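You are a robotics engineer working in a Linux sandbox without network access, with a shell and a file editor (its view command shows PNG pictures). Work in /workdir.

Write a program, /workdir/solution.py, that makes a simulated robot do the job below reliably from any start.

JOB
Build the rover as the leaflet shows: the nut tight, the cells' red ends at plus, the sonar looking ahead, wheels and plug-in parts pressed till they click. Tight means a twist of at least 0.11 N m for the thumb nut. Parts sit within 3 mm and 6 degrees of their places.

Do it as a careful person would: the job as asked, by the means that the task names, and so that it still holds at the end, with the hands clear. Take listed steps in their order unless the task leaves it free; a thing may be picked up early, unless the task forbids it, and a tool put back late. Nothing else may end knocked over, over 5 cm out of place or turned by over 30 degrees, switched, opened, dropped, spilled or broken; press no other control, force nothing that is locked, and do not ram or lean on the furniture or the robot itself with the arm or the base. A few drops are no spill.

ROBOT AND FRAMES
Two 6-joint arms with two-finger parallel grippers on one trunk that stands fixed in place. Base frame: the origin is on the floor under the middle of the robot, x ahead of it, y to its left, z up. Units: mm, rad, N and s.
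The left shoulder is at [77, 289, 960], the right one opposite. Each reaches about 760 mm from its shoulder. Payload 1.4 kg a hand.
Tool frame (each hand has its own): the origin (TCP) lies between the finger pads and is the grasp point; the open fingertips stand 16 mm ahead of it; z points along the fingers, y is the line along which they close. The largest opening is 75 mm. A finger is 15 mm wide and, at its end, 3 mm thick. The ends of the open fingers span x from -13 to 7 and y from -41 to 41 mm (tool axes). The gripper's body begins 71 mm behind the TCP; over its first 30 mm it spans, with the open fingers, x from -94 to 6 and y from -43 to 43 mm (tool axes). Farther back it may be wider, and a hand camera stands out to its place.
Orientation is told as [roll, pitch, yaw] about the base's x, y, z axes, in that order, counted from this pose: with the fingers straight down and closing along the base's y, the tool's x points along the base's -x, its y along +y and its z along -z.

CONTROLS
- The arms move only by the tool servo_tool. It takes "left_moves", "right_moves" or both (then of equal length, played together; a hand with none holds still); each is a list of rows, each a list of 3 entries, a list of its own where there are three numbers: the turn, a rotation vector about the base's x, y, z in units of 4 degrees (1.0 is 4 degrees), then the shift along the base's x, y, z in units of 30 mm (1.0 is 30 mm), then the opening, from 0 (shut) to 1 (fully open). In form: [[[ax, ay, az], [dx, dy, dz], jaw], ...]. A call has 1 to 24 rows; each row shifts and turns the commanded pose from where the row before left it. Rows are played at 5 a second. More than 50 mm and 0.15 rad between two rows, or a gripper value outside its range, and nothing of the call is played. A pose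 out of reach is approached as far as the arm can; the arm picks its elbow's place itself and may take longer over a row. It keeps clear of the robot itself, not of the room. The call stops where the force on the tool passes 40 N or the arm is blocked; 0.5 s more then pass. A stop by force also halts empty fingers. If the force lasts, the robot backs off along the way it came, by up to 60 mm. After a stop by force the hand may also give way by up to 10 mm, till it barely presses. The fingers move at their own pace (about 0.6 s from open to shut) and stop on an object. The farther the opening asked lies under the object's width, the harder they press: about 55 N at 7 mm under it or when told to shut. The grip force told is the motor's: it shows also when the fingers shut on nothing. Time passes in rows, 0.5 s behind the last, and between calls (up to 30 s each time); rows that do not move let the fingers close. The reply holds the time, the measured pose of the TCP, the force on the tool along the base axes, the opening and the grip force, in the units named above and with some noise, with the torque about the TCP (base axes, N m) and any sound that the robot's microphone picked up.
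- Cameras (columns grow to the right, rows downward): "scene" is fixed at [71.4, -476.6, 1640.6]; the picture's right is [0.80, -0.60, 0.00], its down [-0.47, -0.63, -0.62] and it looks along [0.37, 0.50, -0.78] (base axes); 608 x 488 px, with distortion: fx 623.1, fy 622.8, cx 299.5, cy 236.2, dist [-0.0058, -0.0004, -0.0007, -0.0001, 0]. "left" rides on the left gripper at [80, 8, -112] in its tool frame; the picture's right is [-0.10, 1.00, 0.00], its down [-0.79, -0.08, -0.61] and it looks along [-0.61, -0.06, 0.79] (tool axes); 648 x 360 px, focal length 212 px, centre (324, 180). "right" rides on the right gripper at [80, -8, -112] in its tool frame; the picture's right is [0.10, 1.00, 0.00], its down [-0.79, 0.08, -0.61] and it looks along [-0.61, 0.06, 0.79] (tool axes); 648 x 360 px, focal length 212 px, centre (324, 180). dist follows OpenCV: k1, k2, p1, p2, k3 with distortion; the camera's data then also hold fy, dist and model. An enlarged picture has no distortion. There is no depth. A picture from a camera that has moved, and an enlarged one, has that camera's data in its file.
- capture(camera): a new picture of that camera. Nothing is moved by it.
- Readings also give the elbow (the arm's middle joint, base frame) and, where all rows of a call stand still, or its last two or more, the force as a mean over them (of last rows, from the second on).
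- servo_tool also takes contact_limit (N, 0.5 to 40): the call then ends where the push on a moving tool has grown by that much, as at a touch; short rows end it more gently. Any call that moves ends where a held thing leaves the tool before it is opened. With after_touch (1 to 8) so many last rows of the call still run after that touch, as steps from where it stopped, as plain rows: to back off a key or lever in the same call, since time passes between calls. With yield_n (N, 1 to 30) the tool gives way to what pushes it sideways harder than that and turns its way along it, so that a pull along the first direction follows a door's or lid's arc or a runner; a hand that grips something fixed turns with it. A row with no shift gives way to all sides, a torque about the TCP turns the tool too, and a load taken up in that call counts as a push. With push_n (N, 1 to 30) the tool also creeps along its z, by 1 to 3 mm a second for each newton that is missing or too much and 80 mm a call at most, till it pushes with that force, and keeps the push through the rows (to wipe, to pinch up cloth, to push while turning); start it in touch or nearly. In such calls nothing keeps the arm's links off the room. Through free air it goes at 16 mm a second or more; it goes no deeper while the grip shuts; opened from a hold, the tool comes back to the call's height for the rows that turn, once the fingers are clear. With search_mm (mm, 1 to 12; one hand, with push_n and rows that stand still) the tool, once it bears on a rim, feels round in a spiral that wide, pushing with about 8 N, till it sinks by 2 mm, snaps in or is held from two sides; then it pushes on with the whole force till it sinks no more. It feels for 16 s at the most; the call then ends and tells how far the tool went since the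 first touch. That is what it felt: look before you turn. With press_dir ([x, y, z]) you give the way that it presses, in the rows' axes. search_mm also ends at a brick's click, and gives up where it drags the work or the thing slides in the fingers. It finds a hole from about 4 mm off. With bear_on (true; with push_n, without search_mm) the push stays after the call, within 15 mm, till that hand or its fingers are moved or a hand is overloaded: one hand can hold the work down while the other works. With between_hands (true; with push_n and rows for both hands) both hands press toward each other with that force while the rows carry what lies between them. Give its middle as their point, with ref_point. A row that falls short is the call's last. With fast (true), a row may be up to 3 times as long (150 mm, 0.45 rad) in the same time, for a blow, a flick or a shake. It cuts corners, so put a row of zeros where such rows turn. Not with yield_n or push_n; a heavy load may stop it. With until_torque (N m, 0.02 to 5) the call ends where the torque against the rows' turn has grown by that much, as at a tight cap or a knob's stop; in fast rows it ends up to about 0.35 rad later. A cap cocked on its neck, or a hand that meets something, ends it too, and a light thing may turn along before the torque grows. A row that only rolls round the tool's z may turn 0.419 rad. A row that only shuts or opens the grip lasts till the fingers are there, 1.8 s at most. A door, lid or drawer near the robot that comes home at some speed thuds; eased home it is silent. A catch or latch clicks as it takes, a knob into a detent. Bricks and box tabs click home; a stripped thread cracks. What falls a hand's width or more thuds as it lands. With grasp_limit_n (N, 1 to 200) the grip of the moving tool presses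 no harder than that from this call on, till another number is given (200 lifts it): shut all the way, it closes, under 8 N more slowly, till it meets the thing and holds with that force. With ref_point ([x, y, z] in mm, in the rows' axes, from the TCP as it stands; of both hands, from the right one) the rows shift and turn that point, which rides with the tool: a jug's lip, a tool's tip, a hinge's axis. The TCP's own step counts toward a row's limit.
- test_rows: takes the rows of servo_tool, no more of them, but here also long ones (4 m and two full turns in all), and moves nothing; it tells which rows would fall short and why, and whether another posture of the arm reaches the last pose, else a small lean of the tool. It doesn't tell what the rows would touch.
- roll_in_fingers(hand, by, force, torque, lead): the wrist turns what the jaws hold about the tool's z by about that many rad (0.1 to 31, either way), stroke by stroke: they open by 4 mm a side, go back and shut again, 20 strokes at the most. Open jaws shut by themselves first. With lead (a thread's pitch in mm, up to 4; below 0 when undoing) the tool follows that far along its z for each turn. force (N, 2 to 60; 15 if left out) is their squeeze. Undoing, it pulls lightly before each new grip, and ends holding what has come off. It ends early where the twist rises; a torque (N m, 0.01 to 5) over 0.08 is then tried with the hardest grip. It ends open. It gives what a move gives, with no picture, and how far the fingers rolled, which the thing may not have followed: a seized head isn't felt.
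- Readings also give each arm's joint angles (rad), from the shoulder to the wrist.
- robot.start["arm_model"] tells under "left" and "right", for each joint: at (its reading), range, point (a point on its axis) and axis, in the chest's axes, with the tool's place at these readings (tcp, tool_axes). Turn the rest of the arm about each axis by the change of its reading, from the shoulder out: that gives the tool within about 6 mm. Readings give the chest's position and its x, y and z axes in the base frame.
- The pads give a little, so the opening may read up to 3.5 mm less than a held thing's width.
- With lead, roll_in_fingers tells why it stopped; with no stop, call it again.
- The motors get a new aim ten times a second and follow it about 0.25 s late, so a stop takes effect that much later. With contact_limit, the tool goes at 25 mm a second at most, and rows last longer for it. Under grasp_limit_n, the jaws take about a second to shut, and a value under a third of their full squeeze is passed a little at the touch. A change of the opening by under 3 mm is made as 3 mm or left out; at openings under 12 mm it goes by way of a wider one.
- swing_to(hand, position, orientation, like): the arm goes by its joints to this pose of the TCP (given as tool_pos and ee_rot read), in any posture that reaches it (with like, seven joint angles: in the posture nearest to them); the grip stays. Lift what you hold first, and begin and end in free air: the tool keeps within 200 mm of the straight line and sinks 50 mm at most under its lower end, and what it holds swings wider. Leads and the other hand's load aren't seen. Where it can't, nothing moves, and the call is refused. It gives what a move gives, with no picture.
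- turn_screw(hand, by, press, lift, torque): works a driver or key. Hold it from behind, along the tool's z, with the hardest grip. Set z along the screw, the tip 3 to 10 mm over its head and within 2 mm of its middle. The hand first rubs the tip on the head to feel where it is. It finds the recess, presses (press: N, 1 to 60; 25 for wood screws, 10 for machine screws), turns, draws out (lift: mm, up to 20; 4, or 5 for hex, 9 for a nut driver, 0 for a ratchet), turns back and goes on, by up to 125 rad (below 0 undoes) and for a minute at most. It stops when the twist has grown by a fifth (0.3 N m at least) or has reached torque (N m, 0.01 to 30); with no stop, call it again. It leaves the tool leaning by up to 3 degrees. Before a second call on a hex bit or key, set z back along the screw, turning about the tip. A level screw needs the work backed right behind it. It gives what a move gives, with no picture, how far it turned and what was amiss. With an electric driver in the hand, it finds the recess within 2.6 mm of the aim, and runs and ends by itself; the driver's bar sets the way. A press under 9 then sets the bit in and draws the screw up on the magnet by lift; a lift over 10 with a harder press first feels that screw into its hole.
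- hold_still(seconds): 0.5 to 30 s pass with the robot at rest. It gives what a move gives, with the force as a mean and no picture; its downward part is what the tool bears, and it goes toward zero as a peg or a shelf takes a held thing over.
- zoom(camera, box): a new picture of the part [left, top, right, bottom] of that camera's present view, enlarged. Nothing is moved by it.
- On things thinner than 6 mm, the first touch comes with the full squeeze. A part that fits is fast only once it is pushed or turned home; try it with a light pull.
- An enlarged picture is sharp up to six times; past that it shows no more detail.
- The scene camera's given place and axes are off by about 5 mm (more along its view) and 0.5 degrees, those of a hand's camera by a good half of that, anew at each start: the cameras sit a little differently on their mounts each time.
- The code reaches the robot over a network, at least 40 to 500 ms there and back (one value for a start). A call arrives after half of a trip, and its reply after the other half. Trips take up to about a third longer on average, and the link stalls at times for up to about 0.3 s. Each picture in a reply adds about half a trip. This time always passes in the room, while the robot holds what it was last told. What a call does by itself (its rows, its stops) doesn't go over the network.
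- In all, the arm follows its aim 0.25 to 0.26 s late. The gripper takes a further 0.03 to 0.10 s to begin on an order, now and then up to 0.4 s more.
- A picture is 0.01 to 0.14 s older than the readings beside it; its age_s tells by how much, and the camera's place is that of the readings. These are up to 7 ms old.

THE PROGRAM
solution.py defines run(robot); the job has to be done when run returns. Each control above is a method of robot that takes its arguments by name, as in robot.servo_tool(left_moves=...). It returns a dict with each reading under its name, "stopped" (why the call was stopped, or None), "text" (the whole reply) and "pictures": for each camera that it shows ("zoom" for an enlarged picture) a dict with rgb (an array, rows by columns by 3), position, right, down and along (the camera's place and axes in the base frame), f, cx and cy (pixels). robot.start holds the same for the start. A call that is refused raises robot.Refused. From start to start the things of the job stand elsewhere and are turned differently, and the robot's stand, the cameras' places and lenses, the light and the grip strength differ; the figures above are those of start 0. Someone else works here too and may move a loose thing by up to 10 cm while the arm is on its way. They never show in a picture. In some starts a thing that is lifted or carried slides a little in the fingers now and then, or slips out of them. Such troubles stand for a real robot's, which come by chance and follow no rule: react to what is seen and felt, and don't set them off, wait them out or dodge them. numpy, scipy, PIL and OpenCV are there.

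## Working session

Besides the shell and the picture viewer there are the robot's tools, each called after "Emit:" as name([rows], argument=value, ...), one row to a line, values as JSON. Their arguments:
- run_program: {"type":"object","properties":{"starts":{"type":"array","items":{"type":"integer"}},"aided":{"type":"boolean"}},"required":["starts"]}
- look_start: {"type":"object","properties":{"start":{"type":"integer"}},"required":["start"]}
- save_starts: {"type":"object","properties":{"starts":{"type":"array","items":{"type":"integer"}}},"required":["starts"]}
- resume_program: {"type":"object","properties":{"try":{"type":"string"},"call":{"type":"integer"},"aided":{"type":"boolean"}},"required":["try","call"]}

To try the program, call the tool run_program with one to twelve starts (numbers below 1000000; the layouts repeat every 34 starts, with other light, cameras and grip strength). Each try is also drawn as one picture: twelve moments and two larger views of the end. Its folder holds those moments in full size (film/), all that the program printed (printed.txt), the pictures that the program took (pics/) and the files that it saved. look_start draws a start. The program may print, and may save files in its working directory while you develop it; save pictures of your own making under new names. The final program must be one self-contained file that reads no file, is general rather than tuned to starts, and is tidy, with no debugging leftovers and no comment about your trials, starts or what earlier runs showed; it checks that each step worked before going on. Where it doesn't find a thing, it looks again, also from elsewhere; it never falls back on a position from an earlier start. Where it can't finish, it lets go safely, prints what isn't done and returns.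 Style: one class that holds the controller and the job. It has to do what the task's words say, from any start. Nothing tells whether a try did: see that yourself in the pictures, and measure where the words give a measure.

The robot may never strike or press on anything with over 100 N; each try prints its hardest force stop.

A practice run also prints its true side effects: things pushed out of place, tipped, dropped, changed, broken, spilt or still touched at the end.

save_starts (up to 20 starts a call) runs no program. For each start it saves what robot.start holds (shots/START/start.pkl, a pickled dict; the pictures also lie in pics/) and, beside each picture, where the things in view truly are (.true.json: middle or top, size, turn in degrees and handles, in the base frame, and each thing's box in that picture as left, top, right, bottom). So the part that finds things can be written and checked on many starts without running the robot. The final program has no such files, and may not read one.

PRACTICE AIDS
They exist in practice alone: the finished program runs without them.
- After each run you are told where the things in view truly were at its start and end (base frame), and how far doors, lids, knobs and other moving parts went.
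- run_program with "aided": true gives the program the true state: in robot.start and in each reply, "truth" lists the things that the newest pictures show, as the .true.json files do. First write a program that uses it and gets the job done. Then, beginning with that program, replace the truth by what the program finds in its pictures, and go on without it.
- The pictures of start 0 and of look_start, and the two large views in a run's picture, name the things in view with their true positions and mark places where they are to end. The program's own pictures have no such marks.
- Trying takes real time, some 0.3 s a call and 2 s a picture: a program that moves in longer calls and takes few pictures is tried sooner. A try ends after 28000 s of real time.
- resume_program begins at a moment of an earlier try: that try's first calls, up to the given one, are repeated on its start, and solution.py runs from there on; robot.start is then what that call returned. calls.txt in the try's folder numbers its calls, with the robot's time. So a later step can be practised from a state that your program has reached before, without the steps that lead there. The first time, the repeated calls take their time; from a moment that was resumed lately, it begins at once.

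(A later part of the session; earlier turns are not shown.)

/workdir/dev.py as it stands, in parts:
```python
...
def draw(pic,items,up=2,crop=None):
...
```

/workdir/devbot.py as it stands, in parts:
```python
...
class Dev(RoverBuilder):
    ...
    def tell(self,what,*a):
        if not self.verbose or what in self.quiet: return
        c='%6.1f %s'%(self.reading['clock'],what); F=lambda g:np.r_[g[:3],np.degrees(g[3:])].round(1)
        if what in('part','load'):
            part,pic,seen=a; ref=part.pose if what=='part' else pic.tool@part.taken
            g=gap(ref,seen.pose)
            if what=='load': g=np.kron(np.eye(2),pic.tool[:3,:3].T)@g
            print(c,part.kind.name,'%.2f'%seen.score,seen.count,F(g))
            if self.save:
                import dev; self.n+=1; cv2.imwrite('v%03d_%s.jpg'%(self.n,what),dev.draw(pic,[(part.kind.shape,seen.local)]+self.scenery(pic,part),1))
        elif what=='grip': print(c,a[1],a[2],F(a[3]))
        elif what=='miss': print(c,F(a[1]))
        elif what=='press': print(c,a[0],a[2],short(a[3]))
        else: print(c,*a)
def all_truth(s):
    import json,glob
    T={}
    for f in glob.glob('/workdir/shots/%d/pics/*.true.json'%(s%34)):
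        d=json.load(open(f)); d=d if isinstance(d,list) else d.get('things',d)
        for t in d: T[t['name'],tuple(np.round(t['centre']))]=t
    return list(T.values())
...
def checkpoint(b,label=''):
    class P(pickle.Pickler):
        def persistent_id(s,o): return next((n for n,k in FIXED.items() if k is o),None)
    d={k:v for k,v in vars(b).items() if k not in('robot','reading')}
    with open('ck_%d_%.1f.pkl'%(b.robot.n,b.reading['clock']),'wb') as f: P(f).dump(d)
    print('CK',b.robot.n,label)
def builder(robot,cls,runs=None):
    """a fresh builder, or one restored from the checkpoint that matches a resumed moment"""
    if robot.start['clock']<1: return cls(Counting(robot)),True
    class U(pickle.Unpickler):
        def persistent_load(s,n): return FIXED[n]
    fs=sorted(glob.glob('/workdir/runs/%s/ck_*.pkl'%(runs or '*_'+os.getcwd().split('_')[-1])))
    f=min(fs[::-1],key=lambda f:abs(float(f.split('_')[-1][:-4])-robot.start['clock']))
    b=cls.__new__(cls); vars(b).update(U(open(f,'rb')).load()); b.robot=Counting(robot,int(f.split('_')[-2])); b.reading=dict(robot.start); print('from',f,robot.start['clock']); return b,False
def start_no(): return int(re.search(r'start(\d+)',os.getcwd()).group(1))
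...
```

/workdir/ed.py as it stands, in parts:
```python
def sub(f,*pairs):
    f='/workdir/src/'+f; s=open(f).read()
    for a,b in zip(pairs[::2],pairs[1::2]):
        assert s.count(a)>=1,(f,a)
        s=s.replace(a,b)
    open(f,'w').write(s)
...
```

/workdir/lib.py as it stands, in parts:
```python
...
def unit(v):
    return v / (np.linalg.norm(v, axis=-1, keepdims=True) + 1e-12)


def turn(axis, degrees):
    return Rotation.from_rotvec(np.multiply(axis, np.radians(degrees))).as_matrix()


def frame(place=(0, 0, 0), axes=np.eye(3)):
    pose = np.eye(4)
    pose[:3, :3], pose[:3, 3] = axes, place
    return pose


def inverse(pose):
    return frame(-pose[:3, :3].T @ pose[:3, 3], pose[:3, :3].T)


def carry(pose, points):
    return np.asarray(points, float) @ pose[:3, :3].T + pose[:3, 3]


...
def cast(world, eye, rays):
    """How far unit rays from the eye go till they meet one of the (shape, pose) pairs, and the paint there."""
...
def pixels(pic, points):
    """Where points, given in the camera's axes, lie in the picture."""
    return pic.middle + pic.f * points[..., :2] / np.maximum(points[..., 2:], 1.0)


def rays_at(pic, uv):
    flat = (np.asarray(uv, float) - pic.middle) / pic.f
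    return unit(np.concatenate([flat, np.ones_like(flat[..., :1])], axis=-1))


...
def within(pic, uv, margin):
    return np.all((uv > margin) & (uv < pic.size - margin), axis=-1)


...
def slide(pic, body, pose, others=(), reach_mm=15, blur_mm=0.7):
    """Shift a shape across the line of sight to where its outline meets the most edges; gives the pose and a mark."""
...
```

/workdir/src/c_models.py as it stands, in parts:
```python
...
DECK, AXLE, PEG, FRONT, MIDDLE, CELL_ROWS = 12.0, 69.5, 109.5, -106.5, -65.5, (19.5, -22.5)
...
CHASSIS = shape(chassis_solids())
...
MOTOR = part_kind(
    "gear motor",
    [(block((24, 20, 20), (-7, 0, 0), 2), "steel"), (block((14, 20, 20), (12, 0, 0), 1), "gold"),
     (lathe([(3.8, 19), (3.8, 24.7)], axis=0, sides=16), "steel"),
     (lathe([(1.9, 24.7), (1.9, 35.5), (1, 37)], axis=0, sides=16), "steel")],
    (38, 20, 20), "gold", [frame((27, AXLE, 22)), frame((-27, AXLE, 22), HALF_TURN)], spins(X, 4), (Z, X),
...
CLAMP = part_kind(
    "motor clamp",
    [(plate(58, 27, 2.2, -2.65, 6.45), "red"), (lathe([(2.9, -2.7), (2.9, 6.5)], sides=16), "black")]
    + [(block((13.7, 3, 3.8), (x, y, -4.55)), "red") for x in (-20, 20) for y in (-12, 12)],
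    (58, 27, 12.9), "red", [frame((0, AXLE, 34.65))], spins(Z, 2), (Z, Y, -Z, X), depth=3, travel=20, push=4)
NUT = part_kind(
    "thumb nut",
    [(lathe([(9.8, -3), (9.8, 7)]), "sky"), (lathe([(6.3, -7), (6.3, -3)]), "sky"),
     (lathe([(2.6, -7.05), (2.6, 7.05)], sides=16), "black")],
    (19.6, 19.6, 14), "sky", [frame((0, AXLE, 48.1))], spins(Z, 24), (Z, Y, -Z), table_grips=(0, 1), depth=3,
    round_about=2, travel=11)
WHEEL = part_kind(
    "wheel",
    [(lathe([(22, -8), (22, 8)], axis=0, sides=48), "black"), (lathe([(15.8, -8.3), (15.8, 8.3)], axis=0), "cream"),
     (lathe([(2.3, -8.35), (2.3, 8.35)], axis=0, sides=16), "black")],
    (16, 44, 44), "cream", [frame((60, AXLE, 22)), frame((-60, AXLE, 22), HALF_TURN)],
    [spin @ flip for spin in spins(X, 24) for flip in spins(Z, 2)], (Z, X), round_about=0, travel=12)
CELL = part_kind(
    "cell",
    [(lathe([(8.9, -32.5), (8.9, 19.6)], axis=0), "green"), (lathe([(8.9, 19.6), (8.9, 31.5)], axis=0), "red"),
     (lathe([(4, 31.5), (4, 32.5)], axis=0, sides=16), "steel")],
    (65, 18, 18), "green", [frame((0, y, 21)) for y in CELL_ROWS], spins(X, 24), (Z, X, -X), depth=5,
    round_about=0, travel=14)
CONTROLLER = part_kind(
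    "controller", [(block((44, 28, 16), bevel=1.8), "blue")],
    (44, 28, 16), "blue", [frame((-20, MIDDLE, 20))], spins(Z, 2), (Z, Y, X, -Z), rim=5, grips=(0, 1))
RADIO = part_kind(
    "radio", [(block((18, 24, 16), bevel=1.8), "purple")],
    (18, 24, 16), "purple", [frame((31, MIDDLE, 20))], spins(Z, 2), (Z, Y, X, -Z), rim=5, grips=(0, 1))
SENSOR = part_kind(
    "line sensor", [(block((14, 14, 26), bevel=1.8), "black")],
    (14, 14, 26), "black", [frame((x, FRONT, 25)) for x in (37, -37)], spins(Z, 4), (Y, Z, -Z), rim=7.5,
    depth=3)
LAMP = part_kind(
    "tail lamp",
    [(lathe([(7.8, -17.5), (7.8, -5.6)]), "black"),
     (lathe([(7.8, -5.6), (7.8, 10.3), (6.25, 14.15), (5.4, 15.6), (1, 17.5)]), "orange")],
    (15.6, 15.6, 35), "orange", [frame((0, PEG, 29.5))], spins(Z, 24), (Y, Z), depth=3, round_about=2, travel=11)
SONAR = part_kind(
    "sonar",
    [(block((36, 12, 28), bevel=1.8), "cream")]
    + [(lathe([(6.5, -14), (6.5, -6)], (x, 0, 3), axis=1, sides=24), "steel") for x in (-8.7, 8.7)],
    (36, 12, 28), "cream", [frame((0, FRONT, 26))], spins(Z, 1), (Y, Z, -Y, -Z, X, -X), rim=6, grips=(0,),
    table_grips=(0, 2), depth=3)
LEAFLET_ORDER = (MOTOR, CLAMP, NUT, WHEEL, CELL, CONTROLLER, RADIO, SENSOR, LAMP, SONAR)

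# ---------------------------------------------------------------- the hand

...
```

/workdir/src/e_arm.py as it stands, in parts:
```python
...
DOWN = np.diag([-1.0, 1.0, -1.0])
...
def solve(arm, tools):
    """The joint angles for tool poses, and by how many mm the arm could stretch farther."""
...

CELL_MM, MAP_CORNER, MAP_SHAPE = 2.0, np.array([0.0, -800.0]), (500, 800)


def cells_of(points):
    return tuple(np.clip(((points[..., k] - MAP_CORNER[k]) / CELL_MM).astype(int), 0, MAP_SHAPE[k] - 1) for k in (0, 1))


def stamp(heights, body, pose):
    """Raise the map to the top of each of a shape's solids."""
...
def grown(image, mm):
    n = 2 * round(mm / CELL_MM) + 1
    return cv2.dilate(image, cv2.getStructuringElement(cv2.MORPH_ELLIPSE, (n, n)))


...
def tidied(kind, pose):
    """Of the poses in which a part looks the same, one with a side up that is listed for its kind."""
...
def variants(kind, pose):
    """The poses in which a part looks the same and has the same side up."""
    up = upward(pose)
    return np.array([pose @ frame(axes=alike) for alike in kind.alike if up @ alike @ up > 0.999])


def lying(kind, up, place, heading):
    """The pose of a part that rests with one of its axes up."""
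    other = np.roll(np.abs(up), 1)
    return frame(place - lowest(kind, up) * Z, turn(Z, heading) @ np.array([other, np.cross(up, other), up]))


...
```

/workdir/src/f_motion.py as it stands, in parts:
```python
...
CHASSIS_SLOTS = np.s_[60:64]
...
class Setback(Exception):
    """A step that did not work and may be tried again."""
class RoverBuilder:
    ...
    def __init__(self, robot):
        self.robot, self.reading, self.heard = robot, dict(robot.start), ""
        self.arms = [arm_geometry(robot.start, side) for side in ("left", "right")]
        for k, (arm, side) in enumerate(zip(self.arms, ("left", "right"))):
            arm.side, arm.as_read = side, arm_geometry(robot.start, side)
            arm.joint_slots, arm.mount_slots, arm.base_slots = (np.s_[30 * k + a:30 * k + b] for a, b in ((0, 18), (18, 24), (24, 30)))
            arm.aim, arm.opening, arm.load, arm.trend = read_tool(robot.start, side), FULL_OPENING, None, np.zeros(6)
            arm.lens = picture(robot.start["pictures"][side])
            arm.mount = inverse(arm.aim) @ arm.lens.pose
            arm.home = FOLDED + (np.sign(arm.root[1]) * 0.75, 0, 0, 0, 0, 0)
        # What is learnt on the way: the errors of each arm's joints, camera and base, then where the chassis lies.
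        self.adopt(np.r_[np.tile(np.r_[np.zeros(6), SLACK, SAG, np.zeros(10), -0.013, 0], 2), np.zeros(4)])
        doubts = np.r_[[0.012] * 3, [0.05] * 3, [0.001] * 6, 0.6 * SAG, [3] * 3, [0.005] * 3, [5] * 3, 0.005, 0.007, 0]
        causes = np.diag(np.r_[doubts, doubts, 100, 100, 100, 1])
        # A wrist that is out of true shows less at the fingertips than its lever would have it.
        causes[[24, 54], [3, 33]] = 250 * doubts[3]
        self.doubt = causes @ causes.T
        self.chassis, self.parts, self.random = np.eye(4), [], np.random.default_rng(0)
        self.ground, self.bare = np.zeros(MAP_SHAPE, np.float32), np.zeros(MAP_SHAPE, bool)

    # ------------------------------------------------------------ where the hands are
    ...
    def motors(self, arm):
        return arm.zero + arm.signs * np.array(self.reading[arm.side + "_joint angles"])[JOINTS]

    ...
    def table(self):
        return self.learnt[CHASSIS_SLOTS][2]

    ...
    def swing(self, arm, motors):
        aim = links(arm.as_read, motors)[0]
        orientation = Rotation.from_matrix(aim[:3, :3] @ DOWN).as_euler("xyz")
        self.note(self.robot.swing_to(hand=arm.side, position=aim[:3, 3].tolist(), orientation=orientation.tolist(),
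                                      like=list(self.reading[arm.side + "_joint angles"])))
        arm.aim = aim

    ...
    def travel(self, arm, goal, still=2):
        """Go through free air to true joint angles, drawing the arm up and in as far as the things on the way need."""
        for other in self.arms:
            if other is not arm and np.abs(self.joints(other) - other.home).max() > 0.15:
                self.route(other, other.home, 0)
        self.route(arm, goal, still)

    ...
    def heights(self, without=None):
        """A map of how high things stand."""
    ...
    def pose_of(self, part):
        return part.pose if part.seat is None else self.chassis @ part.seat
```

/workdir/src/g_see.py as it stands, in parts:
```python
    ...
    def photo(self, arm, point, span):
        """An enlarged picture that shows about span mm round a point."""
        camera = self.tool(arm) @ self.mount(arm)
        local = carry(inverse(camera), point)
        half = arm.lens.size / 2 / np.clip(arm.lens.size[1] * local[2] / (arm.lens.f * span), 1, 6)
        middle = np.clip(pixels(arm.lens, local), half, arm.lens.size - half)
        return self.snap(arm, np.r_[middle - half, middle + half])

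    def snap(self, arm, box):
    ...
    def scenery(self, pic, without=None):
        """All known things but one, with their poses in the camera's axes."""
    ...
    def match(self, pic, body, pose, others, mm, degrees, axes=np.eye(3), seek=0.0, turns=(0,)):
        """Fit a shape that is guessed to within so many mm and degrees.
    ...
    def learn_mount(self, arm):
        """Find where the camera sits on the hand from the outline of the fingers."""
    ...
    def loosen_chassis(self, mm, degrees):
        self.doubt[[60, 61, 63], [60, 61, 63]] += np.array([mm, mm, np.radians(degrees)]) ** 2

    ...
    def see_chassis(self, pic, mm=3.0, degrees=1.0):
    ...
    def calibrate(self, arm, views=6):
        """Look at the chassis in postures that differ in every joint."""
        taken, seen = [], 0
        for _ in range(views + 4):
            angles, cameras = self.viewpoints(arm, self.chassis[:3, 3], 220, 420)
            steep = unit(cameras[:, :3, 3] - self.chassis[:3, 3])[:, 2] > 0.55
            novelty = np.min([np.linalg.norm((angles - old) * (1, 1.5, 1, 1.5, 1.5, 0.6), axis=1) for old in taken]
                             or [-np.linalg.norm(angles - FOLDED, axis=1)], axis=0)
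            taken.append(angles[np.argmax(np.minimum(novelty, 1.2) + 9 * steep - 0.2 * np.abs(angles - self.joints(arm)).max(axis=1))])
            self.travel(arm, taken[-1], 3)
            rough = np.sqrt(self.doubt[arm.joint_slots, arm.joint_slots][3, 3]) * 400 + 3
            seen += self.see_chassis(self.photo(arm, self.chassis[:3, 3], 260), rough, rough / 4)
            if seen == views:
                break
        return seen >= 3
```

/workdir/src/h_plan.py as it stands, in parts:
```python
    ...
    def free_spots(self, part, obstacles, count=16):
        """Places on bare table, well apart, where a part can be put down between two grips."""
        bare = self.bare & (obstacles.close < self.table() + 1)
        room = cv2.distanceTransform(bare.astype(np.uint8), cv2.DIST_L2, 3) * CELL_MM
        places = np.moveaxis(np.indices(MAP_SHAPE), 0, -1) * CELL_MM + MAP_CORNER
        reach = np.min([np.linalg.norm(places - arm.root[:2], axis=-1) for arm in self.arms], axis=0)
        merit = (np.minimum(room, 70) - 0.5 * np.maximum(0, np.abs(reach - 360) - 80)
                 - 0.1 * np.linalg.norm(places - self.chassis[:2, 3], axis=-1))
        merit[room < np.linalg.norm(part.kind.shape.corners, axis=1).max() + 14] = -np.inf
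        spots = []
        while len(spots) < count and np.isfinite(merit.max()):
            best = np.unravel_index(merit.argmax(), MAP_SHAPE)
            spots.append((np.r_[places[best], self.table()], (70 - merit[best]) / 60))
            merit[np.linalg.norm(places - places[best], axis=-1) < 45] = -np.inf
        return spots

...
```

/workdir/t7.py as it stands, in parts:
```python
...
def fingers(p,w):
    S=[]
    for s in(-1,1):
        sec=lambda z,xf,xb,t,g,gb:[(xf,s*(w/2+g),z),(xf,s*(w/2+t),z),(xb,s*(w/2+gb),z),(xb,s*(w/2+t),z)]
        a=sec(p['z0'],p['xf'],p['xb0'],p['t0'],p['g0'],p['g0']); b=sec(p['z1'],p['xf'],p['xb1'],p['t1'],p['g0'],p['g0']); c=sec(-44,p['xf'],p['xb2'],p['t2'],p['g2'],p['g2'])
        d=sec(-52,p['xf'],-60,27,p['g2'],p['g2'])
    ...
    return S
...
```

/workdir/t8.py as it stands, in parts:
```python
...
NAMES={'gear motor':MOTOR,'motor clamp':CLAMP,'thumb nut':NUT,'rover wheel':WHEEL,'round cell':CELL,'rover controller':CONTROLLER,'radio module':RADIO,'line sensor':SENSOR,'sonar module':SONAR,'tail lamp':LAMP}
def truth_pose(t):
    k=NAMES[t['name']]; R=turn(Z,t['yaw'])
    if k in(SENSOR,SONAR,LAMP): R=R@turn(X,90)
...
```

```bash
cd /workdir && cat > src/d_wtints.py <<'E'


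# How each paint differs from the table in red over green and yellow over blue, the leeway, and its range of brightness.
TINTS = {
    "table": (0.0, 0.0, 0.06, -1.1, 0.5), "wood": (0.27, 0.32, 0.13, -1.2, 0.4), "black": (0.11, -0.06, 0.09, -4, -0.6),
    "cream": (0.13, -0.02, 0.085, -0.6, 1), "gold": (0.35, 1.0, 0.42, -1.3, 1), "red": (1.05, 0.45, 0.42, -2, 1),
    "orange": (0.85, 1.05, 0.4, -1.5, 1), "green": (-0.55, 0.1, 0.28, -2, 1), "blue": (-0.38, -0.72, 0.3, -1.6, 1),
    "sky": (-0.72, -1.0, 0.36, -1.8, 1), "purple": (0.26, -0.5, 0.23, -1.6, 1),
}


def tints(pic):
    """Red over green, yellow over blue, and brightness, as logarithms."""
    level = np.log(cv2.GaussianBlur(pic.rgb, (0, 0), 1.0) + 6)
    return level @ np.float32([[1, 0.5, 1 / 3], [-1, 0.5, 1 / 3], [0, -1, 1 / 3]])


def commonest_tint(samples, start):
    for radius in (0.09, 0.06, 0.04, 0.04):
        near = samples[np.linalg.norm(samples[:, :2] - start[:2], axis=1) < radius]
        start = np.median(near, axis=0) if len(near) > 50 else start
    return start


def painted(pic, paint):
    """Which pixels have a paint's colour."""
    if not hasattr(pic, "tints"):
        pic.tints = tints(pic)
        pic.tints -= commonest_tint(pic.tints[::4, ::4].reshape(-1, 3), pic.arm.table_tint).astype(np.float32)
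    red, yellow, leeway, dark, bright = TINTS[paint]
    level = pic.tints[..., 2]
    return (np.hypot(pic.tints[..., 0] - red, pic.tints[..., 1] - yellow) < leeway) & (level > dark) & (level < bright)


def on_plane(pic, uv, height):
    """Where the rays through pixels meet a level plane."""
    rays = rays_at(pic, uv) @ pic.pose[:3, :3].T
    return pic.pose[:3, 3] + rays * (height - pic.pose[2, 3]) / np.minimum(rays[..., 2:], -1e-3)


def blobs(pic, mask, height, bridge_mm):
    """The patches of a mask, largest first, each as its points on a level plane and the area that it shows in mm²."""
    n = 2 * round(bridge_mm * pic.f / (pic.pose[2, 3] - height) / 2) + 1
    mask = cv2.morphologyEx(mask.astype(np.uint8), cv2.MORPH_OPEN, np.ones((2, 2), np.uint8))
    count, labels, stats, _ = cv2.connectedComponentsWithStats(cv2.morphologyEx(mask, cv2.MORPH_CLOSE, np.ones((n, n), np.uint8)))
    found = []
    for k in 1 + np.flatnonzero(stats[1:, cv2.CC_STAT_AREA] >= 10):
        uv = np.argwhere(labels == k)[:, ::-1] + 0.5
        points = on_plane(pic, uv, height)
        depth = carry(inverse(pic.pose), points)[:, 2]
        found.append((points, np.sum((depth / pic.f) ** 2 * rays_at(pic, uv)[:, 2])))
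    return sorted(found, key=lambda blob: -blob[1])
E
cat > src/g_survey.py <<'E'

    # ------------------------------------------------------------ finding things

    def overlook(self, arm, ahead, aside):
        """Go to a high pose from which the table is seen round a place."""
        side = np.sign(arm.root[1])
        tilt = np.clip((ahead - 360) / 6, 5, 35)
        place = (270 + 2 * tilt, side * np.clip(side * aside, 20, 460), self.table() + 335)
        self.travel(arm, solve(arm, frame(place, turn(Y, -tilt) @ DOWN))[0], 3)

    def spot_chassis(self, arm):
        """Look for the yellow deck in all that a hand's camera sees."""
        pic = self.snap(arm, np.r_[0, 0, arm.lens.size])
        red, yellow, _ = np.moveaxis(tints(pic), -1, 0)
        for points, area in blobs(pic, (yellow > 0.85) & (red > 0.05) & (red < 0.5), self.table() + DECK, 16)[:3]:
            if area < 2500 or not 200 < np.median(points[:, 0]) < 800:
                continue
            middle, (first, second), degrees = cv2.minAreaRect(points[:, :2].astype(np.float32))
            close = self.photo(arm, np.r_[middle, self.table()], 300)
            for heading in degrees + 90 * (first > second) + np.array([0, 180]):
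                self.chassis = frame(np.r_[middle, self.table()], turn(Z, heading))
                self.learnt[CHASSIS_SLOTS][[0, 1, 3]] = *middle, np.radians(heading)
                self.loosen_chassis(60, 20)
                if self.see_chassis(close, 25, 9):
                    return True
        return False

    def find_chassis(self):
        for ahead, aside in ((480, 100), (480, -100), (400, 250), (400, -250), (560, 200), (560, -200)):
            arm = self.arms[aside < 0]
            self.overlook(arm, ahead, aside)
            if self.spot_chassis(arm):
                return
        raise Setback("the chassis is nowhere to be seen")

    def learn_tint(self, pic):
        """The table's colour in this camera, from beside the chassis."""
        uv = self.random.uniform(0, 1, (20000, 2)) * pic.size
        beyond = (np.abs(carry(inverse(self.chassis), on_plane(pic, uv, self.table()))[:, :2]) - (50, 122)).max(axis=1)
        u, v = uv[(beyond > 10) & (beyond < 70)].astype(int).T
        samples = tints(pic)[v, u]
        pic.arm.table_tint = commonest_tint(samples, np.median(samples, axis=0))

    def size_up(self, pic, kind, place, ups):
        """The best fit of a kind of part that rests near a place with one of the axes up."""
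        others, tries = self.scenery(pic), []
        for up in ups:
            ways = len(variants(kind, lying(kind, up, place, 0)))
            for heading in np.arange(0, 360 / ways, 15):
                pose = lying(kind, up, place, heading)
                tries.append((*slide(pic, kind.shape, inverse(pic.pose) @ pose, others, 0.4 * kind.size.max() + 6, 1.0), pose))
        fits = []
        for local, _, pose in sorted(tries, key=lambda tried: -tried[1])[:4]:
            pose[:3, 3] = on_plane(pic, pixels(pic, local[:3, 3]), pose[2, 3])
            fits.append(self.match(pic, kind.shape, pose, others, (10, 10, 2.5), (0.7, 0.7, 12)))
        return max(fits, key=lambda seen: seen.score)

    def clues(self, pic, kind):
        """Places on the table, not taken by known things, that show about as much of a kind's colour as it has."""
        places, plain = [], painted(pic, "table") | painted(pic, "wood")
        areas = np.prod(kind.size) / kind.size
        ring = np.array([turn(Z, a)[0] for a in range(0, 360, 15)]) * (0.6 * kind.size.max() + 8)
        for points, area in blobs(pic, painted(pic, kind.paint), self.table() + np.median(kind.size) / 2, 3):
            place = points.mean(axis=0)
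            local = carry(inverse(pic.pose), np.vstack([place, place + ring]))
            uv = pixels(pic, local[1:])
            u, v = uv[within(pic, uv, 0)].astype(int).T
            if (0.15 * areas.min() < area < 1.3 * np.linalg.norm(areas) and 200 < place[0] < 800 and local[0, 2] < 650
                    and np.linalg.norm(local[0]) < 650 and plain[v, u].sum() > 5
                    and np.isinf(cast(self.scenery(pic), np.zeros(3), unit(local[:1]))[0][0])):
                places.append(np.r_[place[:2], self.table() + 2])
        return places

    def missing(self):
        return [kind for kind in SEARCH_ORDER if sum(part.kind is kind for part in self.parts) < len(kind.seats)]

    def gather(self, pic, any_way):
        """Take a closer look at whatever in a picture could be a missing part."""
        for kind in self.missing():
            for place in self.clues(pic, kind):
                if kind not in self.missing() or any(np.linalg.norm(self.pose_of(part)[:2, 3] - place[:2]) < 12 for part in self.parts):
                    continue
                close = self.photo(pic.arm, place + 8 * Z, 70 + kind.size.max())
                for ups in (kind.rests[:1], kind.rests[1:])[:1 + any_way]:
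                    seen = self.size_up(close, kind, place, ups)
                    self.tell("clue", kind, close, seen)
                    if seen.score > 0.6:
                        self.parts.append(SimpleNamespace(kind=kind, pose=tidied(kind, seen.pose), seat=None))
                        break

    def scan(self, arm, any_way=False):
        """Note the bare table, and find missing parts, in what a hand's camera sees beyond its fingers."""
        width, height = arm.lens.size
        for left in (0, 0.45 * width):
            pic = self.snap(arm, (left, 0, left + 0.55 * width, 0.55 * height))
            if arm.table_tint is None:
                self.learn_tint(pic)
            local = carry(inverse(pic.pose) @ frame(self.table() * Z), MAP_PLACES)
            uv = pixels(pic, local)
            shown = within(pic, uv, 1) & (local[..., 2] > 50) & (np.linalg.norm(local, axis=-1) < 800)
            u, v = uv[shown].astype(int).T
            for paint, known in (("table", self.bare), ("wood", self.board)):
                known[shown] |= cv2.morphologyEx(painted(pic, paint).astype(np.uint8), cv2.MORPH_OPEN, np.ones((5, 5)))[v, u] > 0
            self.gather(pic, any_way)

    def chart(self):
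        """Guess how high all else stands: the wider a patch that is not seen to be flat, the higher."""
        known = np.zeros(MAP_SHAPE, np.float32)
        for body, pose in [(CHASSIS, self.chassis)] + [(part.kind.shape, part.pose) for part in self.parts]:
            stamp(known, body, pose)
        known = grown(known, 12) > 0
        labels = cv2.connectedComponents((self.bare | known).astype(np.uint8))[1]
        self.bare = (self.bare | known) & (labels == labels[cells_of(self.chassis[:3, 3])])
        behind = np.maximum.accumulate(self.bare, axis=0) | (MAP_PLACES[..., 0] > 500)
        board = self.board & behind & (grown(self.board.astype(np.uint8), 20) > 0)
        board = cv2.morphologyEx(board.astype(np.uint8), cv2.MORPH_OPEN, np.ones((4, 4))) > 0
        width = cv2.distanceTransform((behind & ~self.bare & ~board).astype(np.uint8), cv2.DIST_L2, 3) * CELL_MM
        board = cv2.morphologyEx(board.astype(np.uint8), cv2.MORPH_CLOSE, np.ones((25, 25))) > 0
        cone = np.minimum(3.5 * np.maximum(width - 3, 0), np.where(MAP_PLACES[..., 0] > 480, 300, 100))
        self.ground = np.maximum(cone, 6.0 * board).astype(np.float32)
        self.bare &= ~board

    def survey(self):
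        ahead, aside = self.chassis[:2, 3]
        for arm in self.arms[::-1]:
            for farther, wider in ((60, 90), (-70, 270)):
                self.overlook(arm, ahead + farther, aside + wider * np.sign(arm.root[1]))
                self.scan(arm)
        self.chart()
E
cat > tmp/e.py <<'E'
import sys; sys.path.insert(0,'/workdir')
from ed import *
sub('e_arm.py','(500, 800)\n','(500, 800)\nMAP_PLACES = np.dstack([*(np.indices(MAP_SHAPE) + 0.5) * CELL_MM + MAP_CORNER[:, None, None], np.zeros(MAP_SHAPE)])\n')
sub('h_plan.py','places = np.moveaxis(np.indices(MAP_SHAPE), 0, -1) * CELL_MM + MAP_CORNER','places = MAP_PLACES[..., :2]')
sub('c_models.py','SENSOR, LAMP, SONAR)\n','SENSOR, LAMP, SONAR)\nSEARCH_ORDER = (CELL, WHEEL, MOTOR, CLAMP, CONTROLLER, RADIO, NUT, LAMP, SONAR, SENSOR)\n','(16, 44, 44), "cream"','(16, 44, 44), "black"')
sub('f_motion.py','''        self.ground, self.bare = np.zeros(MAP_SHAPE, np.float32), np.zeros(MAP_SHAPE, bool)
''','''        self.ground = np.where(MAP_PLACES[..., 0] > 480, 300, 100).astype(np.float32)
        self.bare, self.board = np.zeros((2, *MAP_SHAPE), bool)
''','''            arm.mount = inverse(arm.aim) @ arm.lens.pose
''','''            arm.mount, arm.table_tint = inverse(arm.aim) @ arm.lens.pose, None
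''','-0.013, 0], 2), np.zeros(4)])','-0.013, 0], 2), 500, 0, 740, 0])','100, 100, 100, 1])','100, 100, 20, 1])')
sub('g_see.py','''            seen += self.see_chassis(self.photo(arm, self.chassis[:3, 3], 260), rough, rough / 4)
''','''            pic = self.photo(arm, self.chassis[:3, 3], 260)
            if self.see_chassis(pic, rough, rough / 4):
                seen += 1
                self.learn_tint(pic)
''')
sub('g_survey.py','''            if arm.table_tint is None:
                self.learn_tint(pic)
''','')
E
python3 tmp/e.py && python3 build.py && python3 - <<'E'
s=open('/workdir/devbot.py').read()
s=s.replace("        elif what=='grip'","""        elif what=='clue':
            kind,pic,seen=a; import dev; self.n+=1; cv2.imwrite('v%03d_%s_%.2f.jpg'%(self.n,kind.name.replace(' ','_'),seen.score),dev.draw(pic,[(kind.shape,seen.local)],1))
            self.__dict__.setdefault('cl',[]).append('%s %.2f'%(kind.name[-5:],seen.score))
        elif what=='grip'""")
s+='''
def show_map(b,name='map.png'):
    h=b.heights()-b.table(); im=cv2.applyColorMap((np.sqrt(np.clip(h,0,300)/300)*255).astype(np.uint8),cv2.COLORMAP_JET); im[b.bare&(h<1)]=(120,170,120); cv2.imwrite(name,im[::-1,::-1])
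def setup(b):
    for arm in b.arms: b.swing(arm,b.motors(arm))
    b.find_chassis()
    for arm in b.arms:
        b.overlook(arm,420,b.chassis[1,3]+np.sign(arm.root[1])*200)
        assert b.learn_mount(arm) and b.calibrate(arm)
    b.survey(); show_map(b); T=all_truth(start_no())
    err=[min(np.linalg.norm(truth_pose(t)[:2,3]-p.pose[:2,3]) for t in T if NAMES.get(t['name']) is p.kind) for p in b.parts]
    print('missing',[k.name for k in b.missing()],'worst %.0f'%max(err),'|',', '.join(b.cl))
    checkpoint(b,'surveyed')
'''
open('/workdir/devbot.py','w').write(s)
E
cat > solution.py <<'E'
import sys; sys.path.insert(0,'/workdir')
from devbot import *
@guarded
def run(robot):
    b,fresh=builder(robot,Dev)
    if fresh: setup(b)
E
```

```text
(no output)
```

Emit:
run_program(starts=[26])

```text
start 26: the program ran to its end; ended at 109 s after 74 calls; force stops 0; side effects: none; picture: runs/024_start26/film.png
truly, at the start (base frame, mm): rover chassis middle [458.0, -83.0, 766.0], turned 109.0 degrees; gear motor middle [311.0, 108.0, 750.0], turned -126.0 degrees; gear motor middle [323.0, -219.0, 750.0], turned -95.0 degrees; motor clamp middle [474.0, 382.0, 746.0], turned -2.0 degrees; rover wheel middle [472.0, 180.0, 768.0], turned -168.0 degrees; round cell middle [440.0, 132.0, 755.0], turned -78.0 degrees; line sensor middle [276.0, -63.0, 747.0], turned 108.0 degrees; rover wheel middle [489.0, 102.0, 768.0], turned -168.0 degrees; round cell middle [401.0, 123.0, 755.0], turned -78.0 degrees; line sensor middle [407.0, -288.0, 747.0], turned 57.0 degrees; thumb nut middle [569.0, 45.0, 747.0], turned -1.0 degrees; rover controller middle [288.0, -288.0, 748.0], turned -89.0 degrees; radio module middle [314.0, -347.0, 748.0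], turned 126.0 degrees; sonar module middle [547.0, -428.0, 750.0], turned 53.0 degrees; tail lamp middle [284.0, -127.0, 748.0], turned -123.0 degrees; small propeller middle [305.0, 545.0, 746.0], turned -86.0 degrees
truly, at the end (base frame, mm): rover chassis middle [458.0, -83.0, 766.0], turned 109.0 degrees; gear motor middle [311.0, 108.0, 750.0], turned -126.0 degrees; gear motor middle [323.0, -219.0, 750.0], turned -95.0 degrees; motor clamp middle [474.0, 382.0, 746.0], turned -2.0 degrees; rover wheel middle [472.0, 180.0, 768.0], turned -168.0 degrees; round cell middle [440.0, 132.0, 755.0], turned -78.0 degrees; line sensor middle [276.0, -63.0, 747.0], turned 108.0 degrees; rover wheel middle [489.0, 102.0, 768.0], turned -168.0 degrees; round cell middle [401.0, 123.0, 755.0], turned -78.0 degrees; line sensor middle [407.0, -288.0, 747.0], turned 57.0 degrees; thumb nut middle [569.0, 45.0, 747.0], turned -1.0 degrees; rover controller middle [288.0, -288.0, 748.0], turned -89.0 degrees; radio module middle [314.0, -347.0, 748.0], turned 126.0 degrees; sonar module middle [547.0, -428.0, 750.0], turned 53.0 degrees; tail lamp middle [284.0, -127.0, 748.0], turned -123.0 degrees; wheel rest middle [446.0, 133.0, 747.0], turned -78.0 degrees
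missing ['gear motor'] worst 7 | wheel 0.33, sonar 0.80, ensor 0.92, cell 0.85, cell 0.81, wheel 0.83, wheel 0.80, oller 0.19, b nut 0.92, radio 0.86, motor 0.55, motor 0.19, motor 0.53, oller 0.74,  lamp 0.89, ensor 0.93, clamp 0.90, motor 0.35, motor 0.51, motor 0.23
CK 74 surveyed
```

```bash
cd /workdir && wc -l src/*.py && ls runs/024_start26 | head -80
```

```text
   64 src/a_geom.py
   78 src/b_shapes.py
  137 src/c_models.py
  167 src/d_vision.py
   52 src/d_wtints.py
  176 src/e_arm.py
  290 src/f_motion.py
  146 src/g_see.py
  127 src/g_survey.py
   98 src/h_plan.py
  141 src/i_handle.py
 1476 total
calls.txt
ck_74_106.2.pkl
film
film.png
map.png
pics
printed.txt
solution.py
v001_wheel_0.33.jpg
v002_sonar_0.80.jpg
v003_line_sensor_0.92.jpg
v004_cell_0.85.jpg
v005_cell_0.81.jpg
v006_wheel_0.83.jpg
v007_wheel_0.80.jpg
v008_controller_0.19.jpg
v009_thumb_nut_0.92.jpg
v010_radio_0.86.jpg
v011_gear_motor_0.55.jpg
v012_gear_motor_0.19.jpg
v013_gear_motor_0.53.jpg
v014_controller_0.74.jpg
v015_tail_lamp_0.89.jpg
v016_line_sensor_0.93.jpg
v017_motor_clamp_0.90.jpg
v018_gear_motor_0.35.jpg
v019_gear_motor_0.51.jpg
v020_gear_motor_0.23.jpg
```

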